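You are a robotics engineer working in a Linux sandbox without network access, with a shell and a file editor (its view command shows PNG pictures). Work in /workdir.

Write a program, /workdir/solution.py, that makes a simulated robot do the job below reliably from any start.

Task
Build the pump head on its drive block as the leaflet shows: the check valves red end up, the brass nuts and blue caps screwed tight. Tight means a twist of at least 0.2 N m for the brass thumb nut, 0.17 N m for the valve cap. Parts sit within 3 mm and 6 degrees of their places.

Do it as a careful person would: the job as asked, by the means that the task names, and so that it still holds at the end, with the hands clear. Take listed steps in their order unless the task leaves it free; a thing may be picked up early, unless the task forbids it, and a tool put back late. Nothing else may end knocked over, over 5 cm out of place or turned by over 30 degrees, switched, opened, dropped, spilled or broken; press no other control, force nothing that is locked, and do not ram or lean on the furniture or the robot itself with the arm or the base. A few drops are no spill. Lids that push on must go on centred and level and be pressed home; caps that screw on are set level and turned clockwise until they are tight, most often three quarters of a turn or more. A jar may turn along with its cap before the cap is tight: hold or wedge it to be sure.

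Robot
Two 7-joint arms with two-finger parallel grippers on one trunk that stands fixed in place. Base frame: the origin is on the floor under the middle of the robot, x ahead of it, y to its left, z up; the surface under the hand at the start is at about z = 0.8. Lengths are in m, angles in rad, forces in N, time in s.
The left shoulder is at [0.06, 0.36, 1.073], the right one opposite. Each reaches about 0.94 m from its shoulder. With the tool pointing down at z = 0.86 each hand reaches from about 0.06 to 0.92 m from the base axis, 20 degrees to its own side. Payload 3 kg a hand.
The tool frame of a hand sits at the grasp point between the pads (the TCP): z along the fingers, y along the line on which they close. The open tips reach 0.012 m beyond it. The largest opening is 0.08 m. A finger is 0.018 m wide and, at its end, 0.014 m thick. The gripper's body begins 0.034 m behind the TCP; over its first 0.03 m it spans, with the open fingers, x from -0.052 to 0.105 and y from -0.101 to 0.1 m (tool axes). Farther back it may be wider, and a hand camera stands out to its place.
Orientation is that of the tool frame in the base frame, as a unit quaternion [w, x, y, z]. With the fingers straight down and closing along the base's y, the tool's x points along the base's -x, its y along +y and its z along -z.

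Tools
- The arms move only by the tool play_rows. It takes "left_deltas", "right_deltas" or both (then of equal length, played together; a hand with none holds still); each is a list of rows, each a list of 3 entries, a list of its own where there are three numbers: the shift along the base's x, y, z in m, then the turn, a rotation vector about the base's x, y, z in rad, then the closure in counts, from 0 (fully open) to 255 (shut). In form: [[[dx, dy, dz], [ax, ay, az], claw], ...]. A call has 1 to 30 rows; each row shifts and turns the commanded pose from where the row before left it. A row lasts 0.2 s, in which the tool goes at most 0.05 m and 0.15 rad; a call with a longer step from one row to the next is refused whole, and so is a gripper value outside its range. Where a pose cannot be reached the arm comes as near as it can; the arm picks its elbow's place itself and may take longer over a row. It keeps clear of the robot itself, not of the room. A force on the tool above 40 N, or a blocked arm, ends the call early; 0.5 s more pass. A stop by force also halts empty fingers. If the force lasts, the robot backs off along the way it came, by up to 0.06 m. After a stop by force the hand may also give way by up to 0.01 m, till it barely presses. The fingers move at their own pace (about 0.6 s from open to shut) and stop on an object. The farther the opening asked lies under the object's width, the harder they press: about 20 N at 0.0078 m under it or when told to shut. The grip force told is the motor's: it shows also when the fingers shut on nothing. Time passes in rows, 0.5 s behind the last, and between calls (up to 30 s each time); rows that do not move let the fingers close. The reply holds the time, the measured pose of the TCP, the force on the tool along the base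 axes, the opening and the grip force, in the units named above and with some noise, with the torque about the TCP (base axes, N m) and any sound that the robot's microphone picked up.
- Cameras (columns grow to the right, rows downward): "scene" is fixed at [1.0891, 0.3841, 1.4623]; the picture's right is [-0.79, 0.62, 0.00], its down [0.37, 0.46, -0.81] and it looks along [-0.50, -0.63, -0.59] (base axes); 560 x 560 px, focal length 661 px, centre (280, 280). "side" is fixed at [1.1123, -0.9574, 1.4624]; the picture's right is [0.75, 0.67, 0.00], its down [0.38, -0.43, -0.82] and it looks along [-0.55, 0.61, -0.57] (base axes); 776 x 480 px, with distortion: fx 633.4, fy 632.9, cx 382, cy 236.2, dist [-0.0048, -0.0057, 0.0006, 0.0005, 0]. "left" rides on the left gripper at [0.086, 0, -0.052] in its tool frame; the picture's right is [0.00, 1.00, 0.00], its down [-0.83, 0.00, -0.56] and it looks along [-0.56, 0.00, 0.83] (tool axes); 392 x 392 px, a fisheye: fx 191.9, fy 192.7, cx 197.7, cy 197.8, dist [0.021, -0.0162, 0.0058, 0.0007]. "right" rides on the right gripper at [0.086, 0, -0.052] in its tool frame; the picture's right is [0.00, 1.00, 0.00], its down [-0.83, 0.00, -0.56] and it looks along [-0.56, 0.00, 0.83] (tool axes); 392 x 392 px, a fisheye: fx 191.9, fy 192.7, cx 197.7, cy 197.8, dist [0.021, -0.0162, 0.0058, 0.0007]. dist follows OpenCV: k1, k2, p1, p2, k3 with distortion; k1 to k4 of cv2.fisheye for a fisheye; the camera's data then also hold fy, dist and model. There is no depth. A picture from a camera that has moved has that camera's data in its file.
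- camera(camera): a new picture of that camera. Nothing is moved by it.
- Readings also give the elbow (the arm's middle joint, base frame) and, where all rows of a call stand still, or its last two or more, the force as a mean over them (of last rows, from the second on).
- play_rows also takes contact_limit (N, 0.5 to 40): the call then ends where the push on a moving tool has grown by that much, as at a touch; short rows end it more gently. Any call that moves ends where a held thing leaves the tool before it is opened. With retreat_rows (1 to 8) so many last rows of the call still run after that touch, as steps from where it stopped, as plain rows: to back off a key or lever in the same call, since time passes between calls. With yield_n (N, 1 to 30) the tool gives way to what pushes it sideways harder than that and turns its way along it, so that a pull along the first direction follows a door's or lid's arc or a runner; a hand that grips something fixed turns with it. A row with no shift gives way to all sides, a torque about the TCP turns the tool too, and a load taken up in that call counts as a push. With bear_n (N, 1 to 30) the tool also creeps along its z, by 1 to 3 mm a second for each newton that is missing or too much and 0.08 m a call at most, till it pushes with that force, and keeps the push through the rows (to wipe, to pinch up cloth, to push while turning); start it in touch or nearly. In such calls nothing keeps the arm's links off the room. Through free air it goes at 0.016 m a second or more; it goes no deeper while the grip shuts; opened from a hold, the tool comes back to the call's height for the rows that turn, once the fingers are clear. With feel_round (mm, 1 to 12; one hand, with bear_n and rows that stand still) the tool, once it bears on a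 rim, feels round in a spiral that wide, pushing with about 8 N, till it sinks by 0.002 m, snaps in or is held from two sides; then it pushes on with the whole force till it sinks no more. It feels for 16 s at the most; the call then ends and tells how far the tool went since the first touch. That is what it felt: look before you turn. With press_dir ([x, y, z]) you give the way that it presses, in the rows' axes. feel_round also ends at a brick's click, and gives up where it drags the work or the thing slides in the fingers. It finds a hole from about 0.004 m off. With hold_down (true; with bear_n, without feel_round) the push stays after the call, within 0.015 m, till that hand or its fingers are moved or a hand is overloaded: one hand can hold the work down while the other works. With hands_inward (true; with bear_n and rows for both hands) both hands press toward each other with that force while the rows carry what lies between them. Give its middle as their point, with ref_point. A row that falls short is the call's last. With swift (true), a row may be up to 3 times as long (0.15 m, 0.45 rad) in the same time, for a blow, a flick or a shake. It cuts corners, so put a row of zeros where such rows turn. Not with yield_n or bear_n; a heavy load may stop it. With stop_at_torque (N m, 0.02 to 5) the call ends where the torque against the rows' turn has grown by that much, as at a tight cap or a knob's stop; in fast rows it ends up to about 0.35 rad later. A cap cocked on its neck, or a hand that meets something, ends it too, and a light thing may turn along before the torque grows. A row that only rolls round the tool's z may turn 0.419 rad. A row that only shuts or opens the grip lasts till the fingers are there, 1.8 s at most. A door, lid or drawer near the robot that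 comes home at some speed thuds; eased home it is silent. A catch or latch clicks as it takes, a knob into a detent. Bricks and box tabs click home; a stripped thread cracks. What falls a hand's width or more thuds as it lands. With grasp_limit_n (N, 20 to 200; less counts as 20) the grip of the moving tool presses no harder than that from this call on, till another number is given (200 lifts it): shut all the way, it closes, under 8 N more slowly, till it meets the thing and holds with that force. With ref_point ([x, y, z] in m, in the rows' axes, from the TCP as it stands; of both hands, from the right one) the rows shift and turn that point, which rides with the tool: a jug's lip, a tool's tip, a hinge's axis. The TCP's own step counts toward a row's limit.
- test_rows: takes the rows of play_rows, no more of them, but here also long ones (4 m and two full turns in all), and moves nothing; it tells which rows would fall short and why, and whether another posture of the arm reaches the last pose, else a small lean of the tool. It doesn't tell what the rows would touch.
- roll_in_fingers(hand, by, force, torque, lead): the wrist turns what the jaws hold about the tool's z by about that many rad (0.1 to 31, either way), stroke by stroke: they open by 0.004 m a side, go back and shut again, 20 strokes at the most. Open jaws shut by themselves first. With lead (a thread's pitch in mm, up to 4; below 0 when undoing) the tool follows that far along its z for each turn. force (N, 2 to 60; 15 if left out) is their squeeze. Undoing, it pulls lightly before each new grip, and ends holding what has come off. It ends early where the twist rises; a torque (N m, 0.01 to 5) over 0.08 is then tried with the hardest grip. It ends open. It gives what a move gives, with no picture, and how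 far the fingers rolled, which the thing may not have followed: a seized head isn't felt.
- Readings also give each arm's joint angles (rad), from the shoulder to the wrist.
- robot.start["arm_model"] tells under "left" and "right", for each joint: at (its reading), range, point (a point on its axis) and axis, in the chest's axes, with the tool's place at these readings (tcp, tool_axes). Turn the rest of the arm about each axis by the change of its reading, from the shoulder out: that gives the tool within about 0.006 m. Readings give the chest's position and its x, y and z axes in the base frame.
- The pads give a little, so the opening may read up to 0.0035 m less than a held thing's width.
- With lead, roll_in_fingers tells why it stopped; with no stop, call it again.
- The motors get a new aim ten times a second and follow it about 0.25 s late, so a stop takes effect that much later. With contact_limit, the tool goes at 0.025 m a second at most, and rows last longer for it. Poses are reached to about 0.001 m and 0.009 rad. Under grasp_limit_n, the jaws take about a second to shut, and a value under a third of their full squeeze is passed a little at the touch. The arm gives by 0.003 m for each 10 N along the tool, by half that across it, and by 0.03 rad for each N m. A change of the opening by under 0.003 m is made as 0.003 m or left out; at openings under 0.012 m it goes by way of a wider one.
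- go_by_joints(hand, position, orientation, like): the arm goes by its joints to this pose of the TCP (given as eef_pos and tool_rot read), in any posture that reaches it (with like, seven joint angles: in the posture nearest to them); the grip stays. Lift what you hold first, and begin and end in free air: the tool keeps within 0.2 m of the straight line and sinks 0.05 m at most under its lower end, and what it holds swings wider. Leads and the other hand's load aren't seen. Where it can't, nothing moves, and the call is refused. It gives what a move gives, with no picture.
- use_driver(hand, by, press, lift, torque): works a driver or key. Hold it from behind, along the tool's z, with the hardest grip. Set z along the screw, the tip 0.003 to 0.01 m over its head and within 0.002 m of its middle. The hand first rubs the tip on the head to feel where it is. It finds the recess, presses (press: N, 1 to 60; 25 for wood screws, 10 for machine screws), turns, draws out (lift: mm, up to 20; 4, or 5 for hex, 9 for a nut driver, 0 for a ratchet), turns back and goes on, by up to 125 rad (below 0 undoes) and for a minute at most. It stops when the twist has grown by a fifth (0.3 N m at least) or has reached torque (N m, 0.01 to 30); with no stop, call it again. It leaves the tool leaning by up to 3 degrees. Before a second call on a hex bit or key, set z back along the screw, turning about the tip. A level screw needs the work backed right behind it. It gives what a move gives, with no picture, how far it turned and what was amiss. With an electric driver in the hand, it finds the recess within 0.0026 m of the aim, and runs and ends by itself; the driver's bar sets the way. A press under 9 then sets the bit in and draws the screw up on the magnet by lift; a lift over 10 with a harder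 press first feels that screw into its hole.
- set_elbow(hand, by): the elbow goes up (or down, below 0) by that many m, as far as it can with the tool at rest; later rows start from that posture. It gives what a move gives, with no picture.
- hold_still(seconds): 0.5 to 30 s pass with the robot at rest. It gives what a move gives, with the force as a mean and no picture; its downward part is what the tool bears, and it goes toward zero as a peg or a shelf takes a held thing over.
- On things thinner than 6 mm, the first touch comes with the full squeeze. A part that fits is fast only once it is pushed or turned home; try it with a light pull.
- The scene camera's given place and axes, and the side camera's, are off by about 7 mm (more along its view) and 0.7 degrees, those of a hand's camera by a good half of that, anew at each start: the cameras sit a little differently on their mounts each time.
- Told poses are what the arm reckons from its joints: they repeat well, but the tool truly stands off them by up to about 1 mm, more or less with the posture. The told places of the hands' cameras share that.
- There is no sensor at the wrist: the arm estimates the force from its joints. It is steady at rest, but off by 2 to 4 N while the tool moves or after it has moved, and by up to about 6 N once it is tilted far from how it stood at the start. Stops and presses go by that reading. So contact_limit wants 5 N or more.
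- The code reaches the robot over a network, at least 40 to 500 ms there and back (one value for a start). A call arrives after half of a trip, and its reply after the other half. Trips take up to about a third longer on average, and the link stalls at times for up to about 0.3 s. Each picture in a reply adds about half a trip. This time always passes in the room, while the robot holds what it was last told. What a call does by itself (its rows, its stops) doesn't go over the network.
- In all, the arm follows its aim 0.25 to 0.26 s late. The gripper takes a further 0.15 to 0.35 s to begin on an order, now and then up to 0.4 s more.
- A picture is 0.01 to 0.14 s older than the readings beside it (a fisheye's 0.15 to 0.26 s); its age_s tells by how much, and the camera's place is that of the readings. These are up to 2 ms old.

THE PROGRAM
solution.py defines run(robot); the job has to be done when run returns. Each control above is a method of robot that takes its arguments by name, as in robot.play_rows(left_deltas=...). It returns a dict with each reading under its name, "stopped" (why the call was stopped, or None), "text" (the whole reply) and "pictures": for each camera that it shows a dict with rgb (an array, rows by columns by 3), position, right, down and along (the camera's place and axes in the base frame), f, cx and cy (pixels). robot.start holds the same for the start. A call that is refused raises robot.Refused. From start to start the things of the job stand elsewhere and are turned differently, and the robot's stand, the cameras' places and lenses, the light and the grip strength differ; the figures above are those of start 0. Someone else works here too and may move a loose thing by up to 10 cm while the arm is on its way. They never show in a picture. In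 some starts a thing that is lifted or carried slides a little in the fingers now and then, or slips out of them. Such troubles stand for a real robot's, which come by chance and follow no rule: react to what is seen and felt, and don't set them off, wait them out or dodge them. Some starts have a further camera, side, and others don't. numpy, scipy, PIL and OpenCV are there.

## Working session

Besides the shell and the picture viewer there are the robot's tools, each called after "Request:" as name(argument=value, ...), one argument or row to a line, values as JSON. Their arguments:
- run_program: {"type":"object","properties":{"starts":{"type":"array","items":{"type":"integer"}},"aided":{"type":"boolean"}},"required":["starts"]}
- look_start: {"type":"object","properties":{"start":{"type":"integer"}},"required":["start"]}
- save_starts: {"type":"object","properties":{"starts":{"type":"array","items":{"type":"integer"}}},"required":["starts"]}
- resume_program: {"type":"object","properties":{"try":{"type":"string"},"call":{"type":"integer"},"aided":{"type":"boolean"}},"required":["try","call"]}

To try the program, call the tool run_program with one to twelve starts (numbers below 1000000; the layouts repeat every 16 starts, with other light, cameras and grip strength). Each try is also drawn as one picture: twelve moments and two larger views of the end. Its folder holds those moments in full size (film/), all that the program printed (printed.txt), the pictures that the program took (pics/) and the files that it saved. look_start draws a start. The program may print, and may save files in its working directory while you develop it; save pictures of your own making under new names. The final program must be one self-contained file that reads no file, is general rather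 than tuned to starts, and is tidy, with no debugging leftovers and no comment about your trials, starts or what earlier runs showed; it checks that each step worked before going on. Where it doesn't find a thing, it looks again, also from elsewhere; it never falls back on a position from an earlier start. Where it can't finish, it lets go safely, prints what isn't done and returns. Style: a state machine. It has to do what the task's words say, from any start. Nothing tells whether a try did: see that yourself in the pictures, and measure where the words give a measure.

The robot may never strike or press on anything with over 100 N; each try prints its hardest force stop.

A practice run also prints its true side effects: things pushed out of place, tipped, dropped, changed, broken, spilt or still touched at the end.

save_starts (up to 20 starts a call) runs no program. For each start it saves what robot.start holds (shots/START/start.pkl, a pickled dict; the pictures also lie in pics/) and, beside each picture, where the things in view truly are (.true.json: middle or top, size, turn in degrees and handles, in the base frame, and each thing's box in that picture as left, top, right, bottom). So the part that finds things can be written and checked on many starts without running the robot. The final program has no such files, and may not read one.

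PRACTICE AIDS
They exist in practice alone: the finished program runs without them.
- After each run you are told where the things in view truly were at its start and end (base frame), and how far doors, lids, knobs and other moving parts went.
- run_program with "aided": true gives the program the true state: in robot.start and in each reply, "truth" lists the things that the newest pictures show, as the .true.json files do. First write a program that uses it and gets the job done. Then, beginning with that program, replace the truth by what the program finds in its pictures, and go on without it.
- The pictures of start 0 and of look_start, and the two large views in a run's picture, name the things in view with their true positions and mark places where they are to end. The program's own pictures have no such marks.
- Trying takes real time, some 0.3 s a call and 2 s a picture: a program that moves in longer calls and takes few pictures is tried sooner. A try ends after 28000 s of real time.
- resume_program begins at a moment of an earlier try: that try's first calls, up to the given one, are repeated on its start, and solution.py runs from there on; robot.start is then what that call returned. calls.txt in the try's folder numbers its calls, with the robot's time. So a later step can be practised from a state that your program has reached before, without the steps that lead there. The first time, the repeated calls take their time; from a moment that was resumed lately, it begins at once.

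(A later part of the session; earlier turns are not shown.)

```bash
cd /workdir; cat src/00_head.py src/10_shapes.py
```

```text
"""Builds the pump head on its drive block, in the order of the leaflet.

The hand cameras find the parts by their colours and outlines, and are calibrated on the
drive block.  A state machine then takes each part through the same stages: locate it, bring
it within easy reach if need be, pick it, fit it, and check the result.
Lengths are in metres, angles in radians, poses are 4 x 4 matrices in the base frame.
"""
import contextlib
import copy
import functools
import itertools
import math
from collections import namedtuple

import cv2
import numpy as np
from scipy.spatial import KDTree
from scipy.spatial.transform import Rotation

BENCH = 0.8
UP = np.array([0.0, 0.0, 1.0])
BOTH = (-1, 1)


class Trouble(Exception):
    """A step did not go as planned."""


# ---------------------------------------------------------------------------- geometry

def frame(shift=(0, 0, 0), turn=(0, 0, 0)):
    pose = np.eye(4)
    pose[:3, :3] = Rotation.from_rotvec(turn).as_matrix()
    pose[:3, 3] = shift
    return pose


def upright(x, y, z, yaw=0.0):
    return frame((x, y, z), (0, 0, yaw))


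def inverse(pose):
    return np.linalg.inv(pose)


def apply(pose, points):
    return np.asarray(points) @ pose[:3, :3].T + pose[:3, 3]


def nudged(pose, shift=(0, 0, 0), turn=(0, 0, 0), about=None):
    """The pose turned about a point (its own origin if none) and shifted, in base axes."""
    about = pose[:3, 3] if about is None else about
    return frame(about + np.asarray(shift), turn) @ frame(-about) @ pose


def turn_between(a, b):
    return Rotation.from_matrix(b[:3, :3] @ a[:3, :3].T).as_rotvec()


def yaw_of(pose):
    return math.atan2(pose[1, 0], pose[0, 0])


def wrap(angle):
    return (angle + math.pi) % math.tau - math.pi


def norm(vectors):
    return np.linalg.norm(vectors, axis=-1)


def unit(vectors):
    return vectors / (norm(vectors)[..., None] + 1e-12)


def grid_of(*axes):
    return np.array(list(itertools.product(*axes)))


def thinned(points, most=60):
    return points[np.unique(np.linspace(0, len(points) - 1, most).astype(int))]


def bearing(start, end):
    return math.atan2(end[1] - start[1], end[0] - start[0])


def heading(angle):
    return np.stack([np.cos(angle), np.sin(angle), np.zeros_like(angle, dtype=float)], -1)


# ---------------------------------------------------------------------------- shapes

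def ring(radius, z, pitch):
    """Points on a circle, with their tangents and outward normals."""
    count = max(12, round(math.tau * radius / pitch))
    out = heading(np.arange(count) * math.tau / count)
    return radius * out + z * UP, np.cross(UP, out), out


def segment(a, b, out, pitch):
    """Points on a line, with their tangents and outward normals."""
    count = max(2, round(norm(b - a) / pitch))
    along = (np.arange(count)[:, None] + 0.5) / count
    return a + along * (b - a), np.tile(unit(b - a), (count, 1)), np.tile(out, (count, 1))


def slab(start, step, low, high):
    """Where start + t * step enters and leaves the interval from low to high."""
    step = np.where(np.abs(step) < 1e-9, 1e-9, step)
    a, b = (low - start) / step, (high - start) / step
    return np.minimum(a, b), np.maximum(a, b)


class Solid:
    """A piece of a shape.  `edges` show well from above; `low_edges` show from the side or below."""
    dark = False

    def __init__(self, edges, low_edges, place):
        self.edges, self.low_edges, self.place = edges.split(), low_edges.split(), place

    def shown(self, from_above):
        return self.edges if from_above else self.edges + self.low_edges


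class Box(Solid):
    """A box on the z axis of its place.  Its top face may lie by a `crown` over its rounded edges."""

    def __init__(self, length, width, z0, z1, edges="", low_edges="", place=np.eye(4), pitch=0.004, crown=0.0):
        super().__init__(edges, low_edges, place)
        self.low = np.array([-length / 2, -width / 2, z0])
        self.high = np.array([length / 2, width / 2, z1])
        self.pitch, self.crown = pitch, crown

    def outline(self, _eye, from_above):
        edges = self.shown(from_above)
        for out in heading(np.arange(4) * math.pi / 2):
            along = np.cross(UP, out)
            middle, half = out * self.high, along * abs(along @ self.high)
            for name, z in (("top", self.high[2]), ("foot", self.low[2])):
                if name in edges:
                    start, end = (middle + sign * (half - 0.005 * along) + z * UP for sign in BOTH)
                    yield segment(start, end, out, self.pitch)
            if "side" in edges:
                corner = middle + half
                yield segment(corner + self.low * UP, corner + self.high * UP, unit(out + along), self.pitch)

    def hides(self, points, eye, grown):
        enter, leave = slab(points, eye - points, self.low - grown, self.high + grown)
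        return np.maximum(enter.max(1), 0) < np.minimum(leave.min(1), 1)

    def cloud(self):
        low, high = self.low, self.high + self.crown * UP
        grid = grid_of(*map(np.linspace, low, high, np.ceil((high - low) / (2 * self.pitch)).astype(int) + 1))
        return grid[(np.isclose(grid, low) | np.isclose(grid, high)).any(1)]


class Rod(Solid):
    """A cylinder along the z axis of its place."""

    def __init__(self, x, radius, z0, z1, edges="", low_edges="", turn=(0, 0, 0), z=0.0):
        super().__init__(edges, low_edges, frame((x, 0, z), turn))
        self.radius, self.z0, self.z1 = radius, z0, z1

    def outline(self, eye, from_above):
        edges = self.shown(from_above)
        if "top" in edges:
            yield ring(self.radius, self.z1, 0.002)
        if "foot" in edges:
            yield ring(self.radius, self.z0, 0.002)
        away = math.hypot(eye[0], eye[1])
        if "side" in edges and away > 2 * self.radius:
            for sign in BOTH:
                out = heading(math.atan2(eye[1], eye[0]) + sign * math.acos(self.radius / away))
                foot = out * self.radius
                yield segment(foot + self.z0 * UP, foot + self.z1 * UP, out, 0.003)

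    def hides(self, points, eye, grown):
        step = eye - points
        enter, leave = slab(points[:, 2], step[:, 2], self.z0 - grown, self.z1 + grown)
        a = (step[:, :2] ** 2).sum(1) + 1e-12
        b = (step[:, :2] * points[:, :2]).sum(1) / a
        root = b * b - ((points[:, :2] ** 2).sum(1) - (self.radius + grown) ** 2) / a
        half = np.sqrt(np.maximum(root, 0))
        enter = np.maximum(np.maximum(enter, -b - half), 0)
        return (root > 0) & (enter < np.minimum(np.minimum(leave, half - b), 1))

    def cloud(self):
        levels = np.linspace(self.z0, self.z1, math.ceil((self.z1 - self.z0) / 0.008) + 1)
        return np.vstack([ring(self.radius, z, 0.005)[0] for z in levels])


class Hole:
    """The dark mouth of a bore in a face that looks up (or down)."""
    dark = True

    def __init__(self, x, radius, z, facing=1):
        self.radius, self.facing, self.place = radius, facing, frame((x, 0, z))

    def outline(self, eye, _from_above):
        if self.facing * unit(eye)[2] > 0.35:
            yield ring(self.radius, 0.0, 0.0015)


class Shape:
    """A kind of thing: its solids and holes, the colour of its `painted` solids, and the tilts
    (about its x axis) in which it can come to rest after a fall."""

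    def __init__(self, name, solids, holes=(), colour=None, painted=None, is_round=False, tilts=()):
        self.name, self.solids, self.holes = name, list(solids), list(holes)
        self.colour, self.is_round, self.tilts = colour, is_round, (0.0, *tilts)
        self.painted = self.solids if painted is None else [self.solids[i] for i in painted]
        clouds = [apply(solid.place, solid.cloud()) for solid in self.solids]
        self.cloud = np.vstack(clouds)
        self.core = np.vstack([share * thinned(cloud, 25) + (1 - share) * cloud.mean(0)
                               for cloud in clouds for share in (0.2, 0.7)])
        self.low, self.high = self.cloud.min(0), self.cloud.max(0)
        self.middle = (self.low + self.high) / 2
        self.radius = norm(self.cloud - self.middle).max()
        self.height = self.high[2]

    def hides(self, points, eye, grown, solids=None):
        hidden = np.zeros(len(points), bool)
        for solid in self.solids if solids is None else solids:
            into = inverse(solid.place)
            hidden |= solid.hides(apply(into, points), apply(into, eye), grown)
        return hidden

    def outline(self, eye):
        """Edge points seen from `eye`, their tangents and normals, and which rim a hole."""
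        found, from_above = [], unit(eye - self.middle)[2] > 0.4
        for piece in self.solids + self.holes:
            turn = piece.place[:3, :3].T
            for points, along, out in piece.outline(apply(inverse(piece.place), eye), from_above):
                found.append((apply(piece.place, points), along @ turn, out @ turn,
                              np.full(len(points), piece.dark)))
        columns = [np.concatenate(column) for column in zip(*found)]
        shown = ~self.hides(columns[0], eye, -0.0003)
        return [column[shown] for column in columns]

    def laid(self, tilt, pitch=0.0):
        """The pose at a tilt, with its middle over the origin and its lowest point at no height."""
        pose = frame(turn=(0, pitch, 0)) @ frame(turn=(tilt, 0, 0))
        return nudged(pose, -np.append(apply(pose, self.middle)[:2], apply(pose, self.cloud)[:, 2].min()))

    def leanings(self):
        """The poses in which it may come to rest against another thing."""
        offsets = [(by, 0.0) for by in (-0.6, -0.3, 0.3, 0.6)]
        if not self.is_round:
            offsets += list(itertools.product((-0.3, 0.0, 0.3), (-0.3, -0.14, 0.14, 0.3)))
        return [self.laid(tilt + by, pitch) for tilt in self.tilts for by, pitch in offsets
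                if 0 <= tilt + by <= math.pi]


BORE_X, STUD_X = 0.025, 0.068
LYING, OVERTURNED = math.pi / 2, math.pi
BLOCK = Shape(
    "drive block",
    [Box(0.2, 0.11, 0, 0.012, "top", crown=0.003), Box(0.16, 0.046, 0.012, 0.05, "top")]
    + [Rod(s * STUD_X, 0.0029, 0.05, 0.105, "side") for s in BOTH],
    [Hole(s * BORE_X, 0.0077, 0.05) for s in BOTH], "green", [0])
PISTON = Shape(
    "piston",
    [Rod(0, 0.0068, 0, 0.036, "top side", "foot"), Rod(0, 0.0025, 0.036, 0.066, "top side")],
    colour="cream", painted=[1], is_round=True, tilts=(LYING,))
PLATE = Shape(
    "wash plate", [Box(0.156, 0.032, 0, 0.018, "top", "foot side")],
    [Hole(s * x, r, 0.018) for s in BOTH for x, r in ((STUD_X, 0.0034), (BORE_X, 0.003))],
    "tan", tilts=(LYING,))
SEAL = Shape(
    "piston seal", [Rod(0, 0.0069, 0, 0.0088, "top foot side")],
    [Hole(0, 0.0028, 0.0088), Hole(0, 0.0028, 0, -1)], "orange", is_round=True, tilts=(LYING,))
HEAD = Shape(
    "pump head",
    [Box(0.156, 0.032, 0, 0.028, "top", "foot side")]
    + [Rod(s * BORE_X, 0.0079, 0.028, 0.042, "top side") for s in BOTH],
    [Hole(s * x, r, z) for s in BOTH
     for x, r, z in ((STUD_X, 0.0034, 0.028), (BORE_X, 0.0053, 0.0417))], tilts=(LYING,))
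NUT = Shape(
    "brass thumb nut",
    [Rod(0, 0.0128, 0.005, 0.017, "top side", "foot"), Rod(0, 0.008, 0, 0.005, "", "foot side")],
    [Hole(0, 0.0033, 0.017), Hole(0, 0.0033, 0, -1)], "brass",
    is_round=True, tilts=(0.8, LYING, OVERTURNED))
VALVE = Shape(
    "check valve",
    [Rod(0, 0.0049, 0.016, 0.024, "top foot side"), Rod(0, 0.0049, 0, 0.016, "side", "foot")],
    colour="red", painted=[0], is_round=True, tilts=(LYING, OVERTURNED))
CAP = Shape(
    "valve cap", [Rod(0, 0.0113, 0, 0.026, "top foot side")],
    [Hole(0, 0.0031, 0.0255), Hole(0, 0.009, 0, -1)], "blue", is_round=True, tilts=(LYING, OVERTURNED))
LINK = Shape(
    "link capillary",
    [Rod(s * BORE_X, 0.0065, 0.0088, 0.0243, "top foot side") for s in BOTH]
    + [Rod(s * BORE_X, 0.0027, 0, 0.0088, "", "foot side") for s in BOTH]
    + [Rod(s * BORE_X, 0.0015, 0.0243, 0.04, "", "side") for s in BOTH]
    + [Rod(0, 0.0015, -0.019, 0.019, "side", turn=(0, math.pi / 2, 0), z=0.0452)],
    colour="tan", painted=[0, 1], tilts=(LYING,))
PISTON_HOLDER = Shape(
    "piston holder", [Box(0.189, 0.04, 0, 0.02, "top")],
    [Hole(x, 0.0033, 0.02) for x in (0.025, 0.075)], "white")
VALVE_HOLDER = Shape(
    "valve holder", [Box(0.075, 0.036, 0, 0.015, "top")],
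    [Hole(s * 0.02, 0.0056, 0.015) for s in BOTH], "white")
LEAFLET = Shape(
    "leaflet",
    [Box(0.42, 0.298, -0.002, 0, "top", "", frame((0, -0.0215, 0.1345), (math.pi / 3, 0, 0)), 0.008),
     Box(0.42, 0.19, 0, 0.003, "top", pitch=0.01),
     Box(0.26, 0.08, 0, 0.15, place=frame((0, 0.04, 0)), pitch=0.01)],
    colour="white", painted=[0])


class Thing:
    """One thing on the bench, in a hand or on the block."""

    def __init__(self, shape, pose):
        self.shape, self.pose = shape, pose
        self.doubtful = self.held = self.fitted = self.fast = False

    @property
    def middle(self):
        return apply(self.pose, self.shape.middle)

    @property
    def floor(self):
        return self.cloud()[:, 2].min()

    @property
    def tilt(self):
        return math.acos(np.clip(self.pose[2, 2], -1, 1))

    @property
    def leans(self):
        """Whether it would not stay as it is on a bare top."""
        pitch = 0.0 if self.shape.is_round else abs(self.pose[2, 0])
        return max(pitch, min(abs(self.tilt - tilt) for tilt in self.shape.tilts)) > 0.1

    def cloud(self):
        return apply(self.pose, self.shape.cloud)

    def resting(self, tilt, floor=BENCH):
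        """The same thing where it is, turned the shortest way to a tilt and set on a floor."""
        hinge = np.cross(UP, self.pose[:3, 2])
        yaw = math.atan2(hinge[1], hinge[0]) if norm(hinge) > 0.4 else yaw_of(self.pose)
        return Thing(self.shape, upright(*self.middle[:2], floor, yaw) @ self.shape.laid(tilt))

    def contains(self, points, grown=0.0):
        local = apply(inverse(self.pose), points)
        return self.shape.hides(local, local + 0.0001, grown).any()

    def hides(self, points, eye, grown=0.0005):
        sight = unit(points - eye)
        if norm(np.cross(sight, self.middle - eye)).min(initial=1.0) > self.shape.radius:
            return np.zeros(len(points), bool)
        into = inverse(self.pose)
        return self.shape.hides(apply(into, points), apply(into, eye), grown)
```

```bash
cd /workdir; cat src/20_view.py src/30_find.py
```

```text
# ---------------------------------------------------------------------------- pictures

CAMERA_AT = np.array([0.0865, 0.0, -0.052])
CAMERA_SLANT = 0.597


def finger_boxes(opening):
    """The fingers in the tool frame, as (low corner, high corner)."""
    boxes = []
    for sign in BOTH:
        for wide, inner, outer, z0, z1 in ((0.0092, 0, 0.014, -0.012, 0.012),
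                                           (0.0115, 0.003, 0.021, -0.018, -0.008),
                                           (0.0115, 0.003, 0.028, -0.034, -0.018)):
            y0, y1 = sorted(sign * (opening / 2 + y) for y in (inner, outer))
            boxes.append((np.array([-wide, y0, z0]), np.array([wide, y1, z1])))
    return boxes


PALM = (np.array([-0.032, -0.102, -0.1]), np.array([0.032, 0.102, -0.034]))
PALM_SPOTS = np.array([(0.028, y, z) for y in np.linspace(-0.012, 0.012, 9) for z in (-0.052, -0.058)])
# The hue of each paint and its latitude, in degrees, and the chroma from which it counts.
PAINTS = {"red": (2, 8, 22), "orange": (18, 7, 30), "brass": (43, 7, 35), "tan": (37, 9, 14),
          "cream": (40, 20, 6), "green": (107, 25, 6), "blue": (-136, 20, 22)}


def sample(image, pixels, order=cv2.INTER_LINEAR):
    """The image's values at any array of pixel places."""
    flat = pixels.reshape(-1, 2).astype(np.float32)
    padded = np.zeros((max(1, math.ceil(len(flat) / 512)) * 512, 2), np.float32)
    padded[:len(flat)] = flat
    values = cv2.remap(image, padded.reshape(-1, 512, 2), None, order,
                       borderMode=cv2.BORDER_REPLICATE)
    values = values.reshape(len(padded), -1)[:len(flat)]
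    return values.reshape(pixels.shape[:-1] + image.shape[2:])


class Mount:
    """How a hand camera truly sits, against its told place: shift and turn in its own axes."""

    def __init__(self):
        self.error = np.zeros(6)
        self.pose = np.eye(4)
        self.told, self.count = np.eye(4), 0

    def remember(self, told):
        """Averages the camera's told place in the tool frame, for the readings are noisy."""
        self.count += 1
        self.told = nudged(self.told, (told - self.told)[:3, 3] / self.count,
                           turn_between(self.told, told) / self.count)

    def correct(self, step):
        self.error = self.error + step
        self.pose = frame(self.error[:3], self.error[3:])


class Picture:
    """Pixels, with their colours balanced on the white palm of the hand, and maps made of them."""

    def __init__(self, rgb, palm):
        self.pixels = np.ascontiguousarray(np.asarray(rgb)[..., :3], np.uint8)
        white = np.median(sample(self.pixels, palm), 0) + 1
        self.brightness = white.mean()
        self.gains = (self.brightness / white).astype(np.float32)

    def slopes(self):
        smooth = cv2.GaussianBlur(self.pixels * self.gains, (0, 0), 0.6)
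        return [cv2.Scharr(smooth, -1, *way, scale=1 / 32) for way in ((1, 0), (0, 1))]

    @functools.lru_cache(maxsize=40)
    def map(self, kind):
        """The likeness to a paint or, for "edges", the products of the slopes."""
        red, green, blue = cv2.split(self.pixels * self.gains)
        if kind == "edges":
            gx, gy = self.slopes()
            values = cv2.merge([(a * b).sum(-1) for a, b in ((gx, gx), (gx, gy), (gy, gy))])
        elif kind == "white":
            light = cv2.morphologyEx(green, cv2.MORPH_CLOSE, np.ones((5, 5)))
            values = np.clip((light / self.brightness - 0.45) / 0.25, 0, 1)
        else:
            hue, latitude, least = PAINTS[kind]
            chroma = red - (green + blue) / 2 + 0.866j * (green - blue)
            off = np.angle(chroma * np.exp(-1j * math.radians(hue)), deg=True) / latitude
            power = np.abs(chroma) ** 2
            values = np.exp(-0.5 * off ** 2) * power / (power + least ** 2)
            if kind == "cream":
                values = np.minimum(0.8 * values + 0.5 * self.map("white"), 1)  # strong light bleaches it
        return cv2.GaussianBlur(values.astype(np.float32), (0, 0), 0.7)

    def edge_choices(self, pixels, normals, dark, reach):
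        """Edges across each normal, within `reach` pixels: their offsets and their merits."""
        steps = np.arange(-math.ceil(2 * reach) - 1, math.ceil(2 * reach) + 2) / 2
        places = pixels[:, None] + steps[:, None] * normals[:, None]
        gx, gy = (sample(slope, places, cv2.INTER_CUBIC) for slope in self.slopes())
        nx, ny = normals[:, 0, None, None], normals[:, 1, None, None]
        across = gx * nx + gy * ny
        strength = norm(across)
        before, here, after = strength[:, :-2], strength[:, 1:-1], strength[:, 2:]
        peak = (here > before) & (here >= after)
        peak &= ~dark[:, None] | (across.sum(-1)[:, 1:-1] > 0)
        offsets = steps[1:-1] + peak * 0.25 * (after - before) / np.maximum(
            2 * here - before - after, 1e-6)
        clean = np.maximum(here - 1.2 * norm(gx * ny - gy * nx)[:, 1:-1] - 2.0, 0)
        return offsets, peak * clean / (clean + 8.0)


class View:
    """A picture of a hand camera, with the hand's state and its load when it was taken."""

    def __init__(self, shot, mount, tool, opening, load=None):
        left, _, right = np.linalg.svd(np.array([shot[k] for k in ("right", "down", "along")]).T)
        self.told = frame(shot["position"])
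        self.told[:3, :3] = left @ right
        mount.remember(inverse(tool) @ self.told)
        self.mount, self.tool, self.opening = mount, self.told @ inverse(mount.told), opening
        self.load = copy.copy(load)
        self.focal = np.array([shot["f"], shot["fy"]])
        self.centre = np.array([shot["cx"], shot["cy"]])
        self.lens = np.append(np.asarray(shot["dist"])[3::-1], 1.0)
        self.picture = Picture(shot["rgb"], self.project(apply(self.tool, PALM_SPOTS)))

    @property
    def pose(self):
        return self.told @ self.mount.pose

    @property
    def eye(self):
        return self.pose[:3, 3]

    def in_hand(self):
        """The same view with the tool frame for its world, to look at the load."""
        view = copy.copy(self)
        view.told, view.tool, view.load = inverse(self.tool) @ self.told, np.eye(4), None
        return view

    def project(self, points):
        local = apply(inverse(self.pose), points)
        aside = np.hypot(local[..., 0], local[..., 1]) + 1e-12
        angle = np.arctan2(aside, local[..., 2])
        scale = angle * np.polyval(self.lens, angle * angle) / aside
        return local[..., :2] * scale[..., None] * self.focal + self.centre

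    def shows(self, points, margin=3.0):
        """Which points lie in the picture and are not behind the hand or its load."""
        pixels = self.project(points)
        last = np.array(self.picture.pixels.shape[1::-1]) - 1 - margin
        shown = ((pixels > margin) & (pixels < last)).all(1)
        shown &= norm((pixels - self.centre) / self.focal) < 1.04 - margin / self.focal[0]
        into = inverse(self.tool)
        local, eye = apply(into, points[shown]), apply(into, self.eye)
        free = np.ones(len(local), bool)
        for low, high in finger_boxes(self.opening + 0.002) + [PALM]:
            enter, leave = slab(local, eye - local, low - 0.001, high + 0.001)
            free &= np.maximum(enter.max(1), 0) >= np.minimum(leave.min(1), 1)
        if self.load:
            free &= ~self.load.hides(points[shown], self.eye)
        shown[shown] = free
        return shown


# ---------------------------------------------------------------------------- fitting outlines

ON_BENCH = np.array([0.01, 0.01, 0.0004, 0.002, 0.002, 0.2])
TUMBLED = np.array([0.01, 0.01, 0.003, 0.15, 0.15, 0.2])
MOUNT_SPREAD = np.array([0.004] * 3 + [0.007] * 3)
ARM_SPREAD = np.array([0.0002] * 3 + [0.0007] * 3)
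PIXEL_NOISE = 0.6


def in_sight(points, view, blockers, owner):
    """Which points of a thing show in a view, with no other thing before them."""
    shown = view.shows(points)
    for other in blockers:
        if other is not owner:
            shown &= ~other.hides(points, view.eye)
    return shown


class Match:
    """A thing's outline in one view, with the picture's edges near it."""

    def __init__(self, thing, view, blockers, reach):
        eye = view.eye
        points, along, out, dark = thing.shape.outline(apply(inverse(thing.pose), eye))
        points = apply(thing.pose, points)
        shown = in_sight(points, view, blockers, thing)
        points, self.dark, turn = points[shown], dark[shown], thing.pose[:3, :3].T
        self.pixels = view.project(points)
        slope = (view.project(points[:, None] + 1e-5 * np.eye(3)) - self.pixels[:, None]) / 1e-5
        tangent = np.einsum("ni,nij->nj", along[shown] @ turn, slope)
        normals = unit(tangent[:, ::-1] * [1, -1])
        gain = np.einsum("nij,nj->ni", slope, normals)
        sign = np.where((gain * (out[shown] @ turn)).sum(1) < 0, -1.0, 1.0)[:, None]
        normals, gain = normals * sign, gain * sign
        self.offsets, self.merits = view.picture.edge_choices(self.pixels, normals, self.dark, reach)
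        self.by_thing = np.hstack([gain, np.cross(points - thing.middle, gain)])
        axes = view.pose[:3, :3]
        self.by_camera = -np.hstack([gain @ axes, np.cross(points - eye, gain) @ axes])

    def pull(self, moved, blur):
        """Where the edges draw each point, once it has moved so far, and how firmly."""
        near = self.merits * np.exp(-0.5 * ((self.offsets - moved[:, None]) / blur) ** 2)
        total = near.sum(1) + 1e-9
        return (near * self.offsets).sum(1) / total, total / (total + 0.15)


def fit(things, views, spread=ON_BENCH, reach=5.0, blockers=(), calibrate=False, axes=None):
    """Moves the things till their outlines lie on the edges in the views.

    `spread` tells how far each may plausibly shift and turn, along `axes` (the base's if none).
    With `calibrate` the cameras' mounts are corrected along with them.
    """
    axes = np.kron(np.eye(2), np.eye(3) if axes is None else axes)
    mounts = list(dict.fromkeys(view.mount for view in views)) if calibrate else []
    owners = list(things) + mounts + (list(views) if len(views) > 1 else [])
    slot = {owner: np.arange(6) + 6 * i for i, owner in enumerate(owners)}
    stiffness = np.diag(np.tile(ARM_SPREAD ** -2.0, len(owners)))
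    so_far = np.zeros(6 * len(owners))
    for thing in things:
        stiffness[np.ix_(slot[thing], slot[thing])] = axes @ np.diag(spread ** -2.0) @ axes.T
    for mount in mounts:
        stiffness[slot[mount], slot[mount]] = MOUNT_SPREAD ** -2.0
        so_far[slot[mount]] = mount.error
    for span in (reach, max(2.5, reach / 2), 2.0):
        terms = []
        for thing, view in itertools.product(things, views):
            match = Match(thing, view, blockers, span)
            cameras = [owner for owner in (view.mount, view) if owner in slot]
            terms.append((match, np.concatenate([slot[o] for o in [thing] + cameras]),
                          np.hstack([match.by_thing] + [match.by_camera] * len(cameras))))
        step = np.zeros(len(so_far))
        for blur in np.geomspace(0.6 * span, 0.7, 7):
            normal, force = stiffness.copy(), -stiffness @ so_far
            for match, columns, rows in terms:
                target, weight = match.pull(rows @ step[columns], blur)
                weighted = rows.T * weight / PIXEL_NOISE ** 2
                normal[np.ix_(columns, columns)] += weighted @ rows
                force[columns] += weighted @ target
            step = np.linalg.solve(normal, force)
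        for thing in things:
            move = step[slot[thing]]
            thing.pose = nudged(thing.pose, move[:3], move[3:], thing.middle)
        for mount in mounts:
            mount.correct(step[slot[mount]])
        for owner in list(things) + mounts:
            so_far[slot[owner]] += step[slot[owner]]


def support(thing, views, blockers=(), if_hidden=0.0):
    """The share of the thing's outline that lies on edges in the views."""
    found = []
    for view in views:
        match = Match(thing, view, blockers, 2.0)
        found.append(match.pull(np.zeros(len(match.pixels)), 0.7)[1])
    found = np.concatenate(found) if found else []
    return float(np.mean(found)) if len(found) >= 8 else if_hidden


# ---------------------------------------------------------------------------- finding things

CELL = 0.002
LEVEL = 0.006
WORK_AREA = (np.array([0.24, -0.8]), np.array([1.12, 0.8]))
Mark = namedtuple("Mark", "kind points weights")
Find = namedtuple("Find", "merit thing")


class Chart:
    """Maps of an area from above, at any height over a floor, fused from several views."""
    MESH = 8

    def __init__(self, views, area, blockers=(), floor=BENCH):
        low, high = area
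        self.views, self.low, self.blockers, self.floor = views, low, blockers, floor
        self.size = np.ceil((high - low) / CELL / self.MESH).astype(int)
        knots = np.moveaxis(np.indices(self.size), 0, -1) * self.MESH + (self.MESH - 1) / 2
        self.knots = low + knots * CELL
        self.layers = {}

    def sightings(self, height):
        """For each view: the window that it covers, the pixel of each cell there, and its weight."""
        points = np.dstack([self.knots, np.full(self.size, self.floor + height)]).reshape(-1, 3)
        for view in self.views:
            away = norm(points - view.eye)
            weight = (view.eye[2] - self.floor - height) / away ** 3 * view.shows(points) * (away < 0.62)
            for blocker in self.blockers:
                weight[blocker.hides(points, view.eye, 0.006)] = 0
            weight = np.maximum(weight, 0).reshape(self.size).astype(np.float32)
            x, y, wide, high = cv2.boundingRect((weight > 0).astype(np.uint8))
            if wide:
                window = np.s_[y:y + high, x:x + wide]
                pixels = view.project(points.reshape(*self.size, 3)[window]).astype(np.float32)
                yield (view, np.s_[y * self.MESH:(y + high) * self.MESH, x * self.MESH:(x + wide) * self.MESH],
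                       *(cv2.resize(a, None, fx=self.MESH, fy=self.MESH) for a in (pixels, weight[window])))

    def layer(self, kind, level, stride):
        """The likeness to a paint, or the edges as complex numbers at twice their normal's angle."""
        if (kind, level, stride) not in self.layers:
            total = np.zeros(self.size * self.MESH, np.complex64 if kind == "edges" else np.float32)
            weights = np.full(total.shape, 0.5, np.float32)
            for view, window, pixels, weight in self.sightings(level * LEVEL):
                values = cv2.remap(view.picture.map(kind), pixels, None, cv2.INTER_LINEAR)
                if kind == "edges":
                    uu, uv, vv = cv2.split(values)
                    by_x, by_y = np.gradient(pixels, axis=(0, 1))
                    u, v = np.moveaxis(by_x + 1j * by_y, -1, 0)
                    field = uu * u * u + 2 * uv * u * v + vv * v * v
                    values = field / (np.abs(field) + 1e-6) * (uu + vv) / (uu + vv + 60)
                total[window] += weight * values
                weights[window] += weight
            rows, columns = self.size * self.MESH // stride
            cells = (total / weights)[:rows * stride, :columns * stride]
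            self.layers[kind, level, stride] = cells.reshape(rows, stride, columns, stride).mean((1, 3))
        return self.layers[kind, level, stride]

    def peaks(self, marks, turns, stride, count):
        """The places and turns in which marks agree best with the maps, as (score, x, y, turn)."""
        border = math.ceil(max(norm(mark.points[:, :2]).max() for mark in marks) / CELL / stride)
        rows, columns = self.size * self.MESH // stride
        padded = {}

        def shifted(kind, point):
            key = kind, round(point[2] / LEVEL)
            if key not in padded:
                padded[key] = np.pad(self.layer(*key, stride), border)
            i, j = np.rint(point[:2] / CELL / stride).astype(int) + border
            return padded[key][i:i + rows, j:j + columns]

        best, best_turn = np.zeros((2, rows, columns), np.float32)
        for turn in turns:
            score = np.zeros((rows, columns), np.float32)
            for kind, points, weights in marks:
                weights = np.conj(weights * np.exp(2j * turn)) if kind == "edges" else weights
                for point, weight in zip(apply(upright(0, 0, 0, turn), points), weights.tolist()):
                    score += (weight * shifted(kind, point)).real
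            best_turn[score > best] = turn
            best = np.maximum(best, score)
        tops = np.argwhere((best == cv2.dilate(best, np.ones((9, 9)))) & (best > 0.15))
        tops = sorted(tops, key=lambda top: -best[tuple(top)])[:count]
        return [(best[tuple(top)], *(self.low + (top * stride + (stride - 1) / 2) * CELL),
                 best_turn[tuple(top)]) for top in tops]


def edge_mark(shape, rest):
    """The outlines of a shape in a resting pose, as they show from above."""
    points, along, _, _ = shape.outline(apply(inverse(rest), apply(rest, shape.middle) + UP))
    along = along @ rest[:3, :3].T
    kept = thinned(np.flatnonzero(np.abs(along[:, 2]) < 0.7), 90)
    return Mark("edges", apply(rest, points[kept]), -(unit(along[kept, :2]) @ [1, 1j]) ** 2 / len(kept))


def top_of(solids, pose):
    return max(apply(pose @ solid.place, solid.cloud())[:, 2].max() for solid in solids)


def shows_paint(shape, pose):
    """Whether a shape has a colour to go by.  A standing piston shows too little of its own."""
    return shape.colour is not None and (shape is not PISTON or pose[2, 2] < 0.8)


def paint_mark(shape, pose):
    """Points within the paint of a shape, as it shows from above, and points close around it."""
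    if shape is LEAFLET:
        sheet = grid_of(np.linspace(-0.23, 0.23, 11), (-0.13, -0.1, -0.06, 0, 0.08), [0])
        ahead = np.linspace((-0.19, -0.115, 0), (0.19, -0.115, 0), 9)
        local = np.vstack([apply(shape.painted[0].place, sheet), ahead])
        points, within = apply(pose, local), (np.abs(local[:, 0]) < 0.2) & (local[:, 2] > 0)
    else:
        top, middle = top_of(shape.painted, pose), apply(pose, shape.middle)
        steps = np.arange(-shape.radius - 0.008, shape.radius + 0.008, 0.0015)
        points = grid_of(middle[0] + steps, middle[1] + steps, [middle[2] - shape.radius])
        local, eye = apply(inverse(pose), points), apply(inverse(pose), middle + 100 * UP)
        within, close, about = (shape.hides(local, eye, grown, shape.painted)
                                for grown in (-0.001, 0.003, 0.006))
        covers = [solid for solid in shape.solids if top_of([solid], pose) > top + 0.02]
        within &= ~shape.hides(local, eye, 0.0, covers)
        kept = np.append(thinned(np.flatnonzero(within), 40),
                         thinned(np.flatnonzero(about & ~close), 30))
        points, within = points[kept], within[kept]
        points[:, 2] = top - 0.004
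    return Mark(shape.colour, points, np.where(within, 1 / within.sum(), -0.7 / (~within).sum()))


def best_views(thing, views, blockers):
    """The views that show a thing from nearest by."""
    points = thinned(thing.cloud(), 20)
    worth = {view: in_sight(points, view, blockers, thing).mean() / norm(thing.middle - view.eye)
             for view in views}
    best = sorted(views, key=worth.get, reverse=True)[:8 if thing.shape is LEAFLET else 4]
    return [view for view in best if worth[view] > 0]


def paint_share(thing, views, blockers):
    """How well a thing's place in the views has its colour, against its surroundings."""
    kind, points, signs = paint_mark(thing.shape, thing.pose)
    total, weights = np.zeros(len(points)), np.full(len(points), 0.3)
    for view in views:
        weight = in_sight(points, view, blockers, thing) / norm(points - view.eye) ** 2
        total += weight * sample(view.picture.map(kind), view.project(points))
        weights += weight
    within = signs > 0
    seen = (weights[within] > 1).mean()
    return max(0.0, total / weights @ np.where(within, signs / max(seen, 0.25), signs))


def rating(thing, views, blockers):
    """From 0 to 1, how well the views show a thing at its pose, by its outline and its colour."""
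    edges = support(thing, views, blockers)
    if not shows_paint(thing.shape, thing.pose):
        return edges
    return (edges ** 2 * paint_share(thing, views, blockers)) ** (1 / 3)


def levelled(thing, pose):
    """The pose, slid and turned on its support to where the thing has been measured."""
    middle = apply(pose, thing.shape.middle)
    return nudged(pose, (thing.middle - middle) * [1, 1, 0], turn_between(pose, thing.pose) * UP, middle)


def try_guess(shape, pose, views, blockers, spread=ON_BENCH, reach=4.0):
    """Refines a guess at a thing's pose on the views, and rates it."""
    thing = Thing(shape, pose)
    views = best_views(thing, views, blockers)
    if views:
        fit([thing], views, spread, reach, blockers)
    if not views or abs((thing.middle - apply(pose, shape.middle))[2]) > 0.0003 + 5 * spread[2]:
        return Find(0.0, thing)
    return Find(rating(thing, views, blockers), thing)


def refined(guess, chart, reach):
    """The find that comes of a guess: flat on the chart's floor, or else in any pose near it."""
    if not guess.leans and abs(math.sin(2 * guess.tilt)) < 0.01:
        merit, thing = try_guess(guess.shape, guess.pose, chart.views, chart.blockers, ON_BENCH, reach)
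        return Find(merit, Thing(guess.shape, levelled(thing, guess.pose)))
    merit, thing = try_guess(guess.shape, guess.pose, chart.views, chart.blockers, TUMBLED, reach + 2)
    sunk = max(0.0, BENCH - thing.floor)
    return Find(0.9 * merit * (sunk < 0.005), Thing(guess.shape, nudged(thing.pose, sunk * UP)))


def spot(shape, chart, count, rest=np.eye(4), reach=4.0, admit=lambda thing: True):
    """The likeliest places of a shape in a resting pose on the chart's floor, each refined and rated."""
    standing = abs(rest[2, 2]) > 0.999
    marks = [edge_mark(shape, rest)] + ([paint_mark(shape, rest)] if shows_paint(shape, rest) else [])
    extent = norm(marks[0].points[:, :2]).max()
    stride = 1 + int(extent / 0.06)
    circle = math.pi if standing and shape is not LEAFLET else math.tau
    steps = 1 if standing and shape.is_round else math.ceil(circle * extent / (1.5 * stride * CELL))
    sectors = 1 if standing else 8 if extent < 0.025 else 2
    finds = []
    for turns in np.array_split(np.arange(steps) * circle / steps, sectors):
        peaks = ((score, Thing(shape, upright(x, y, chart.floor, turn) @ rest))
                 for score, x, y, turn in chart.peaks(marks, turns, stride, 8 * count))
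        for score, guess in itertools.islice((peak for peak in peaks if admit(peak[1])), count):
            merit, thing = refined(guess, chart, reach)
            if admit(thing):
                finds.append(Find((merit ** 3 * score / len(marks)) ** 0.25, thing))
    return finds


def ranked(finds):
    return sorted(finds, key=lambda find: -find.merit)
```

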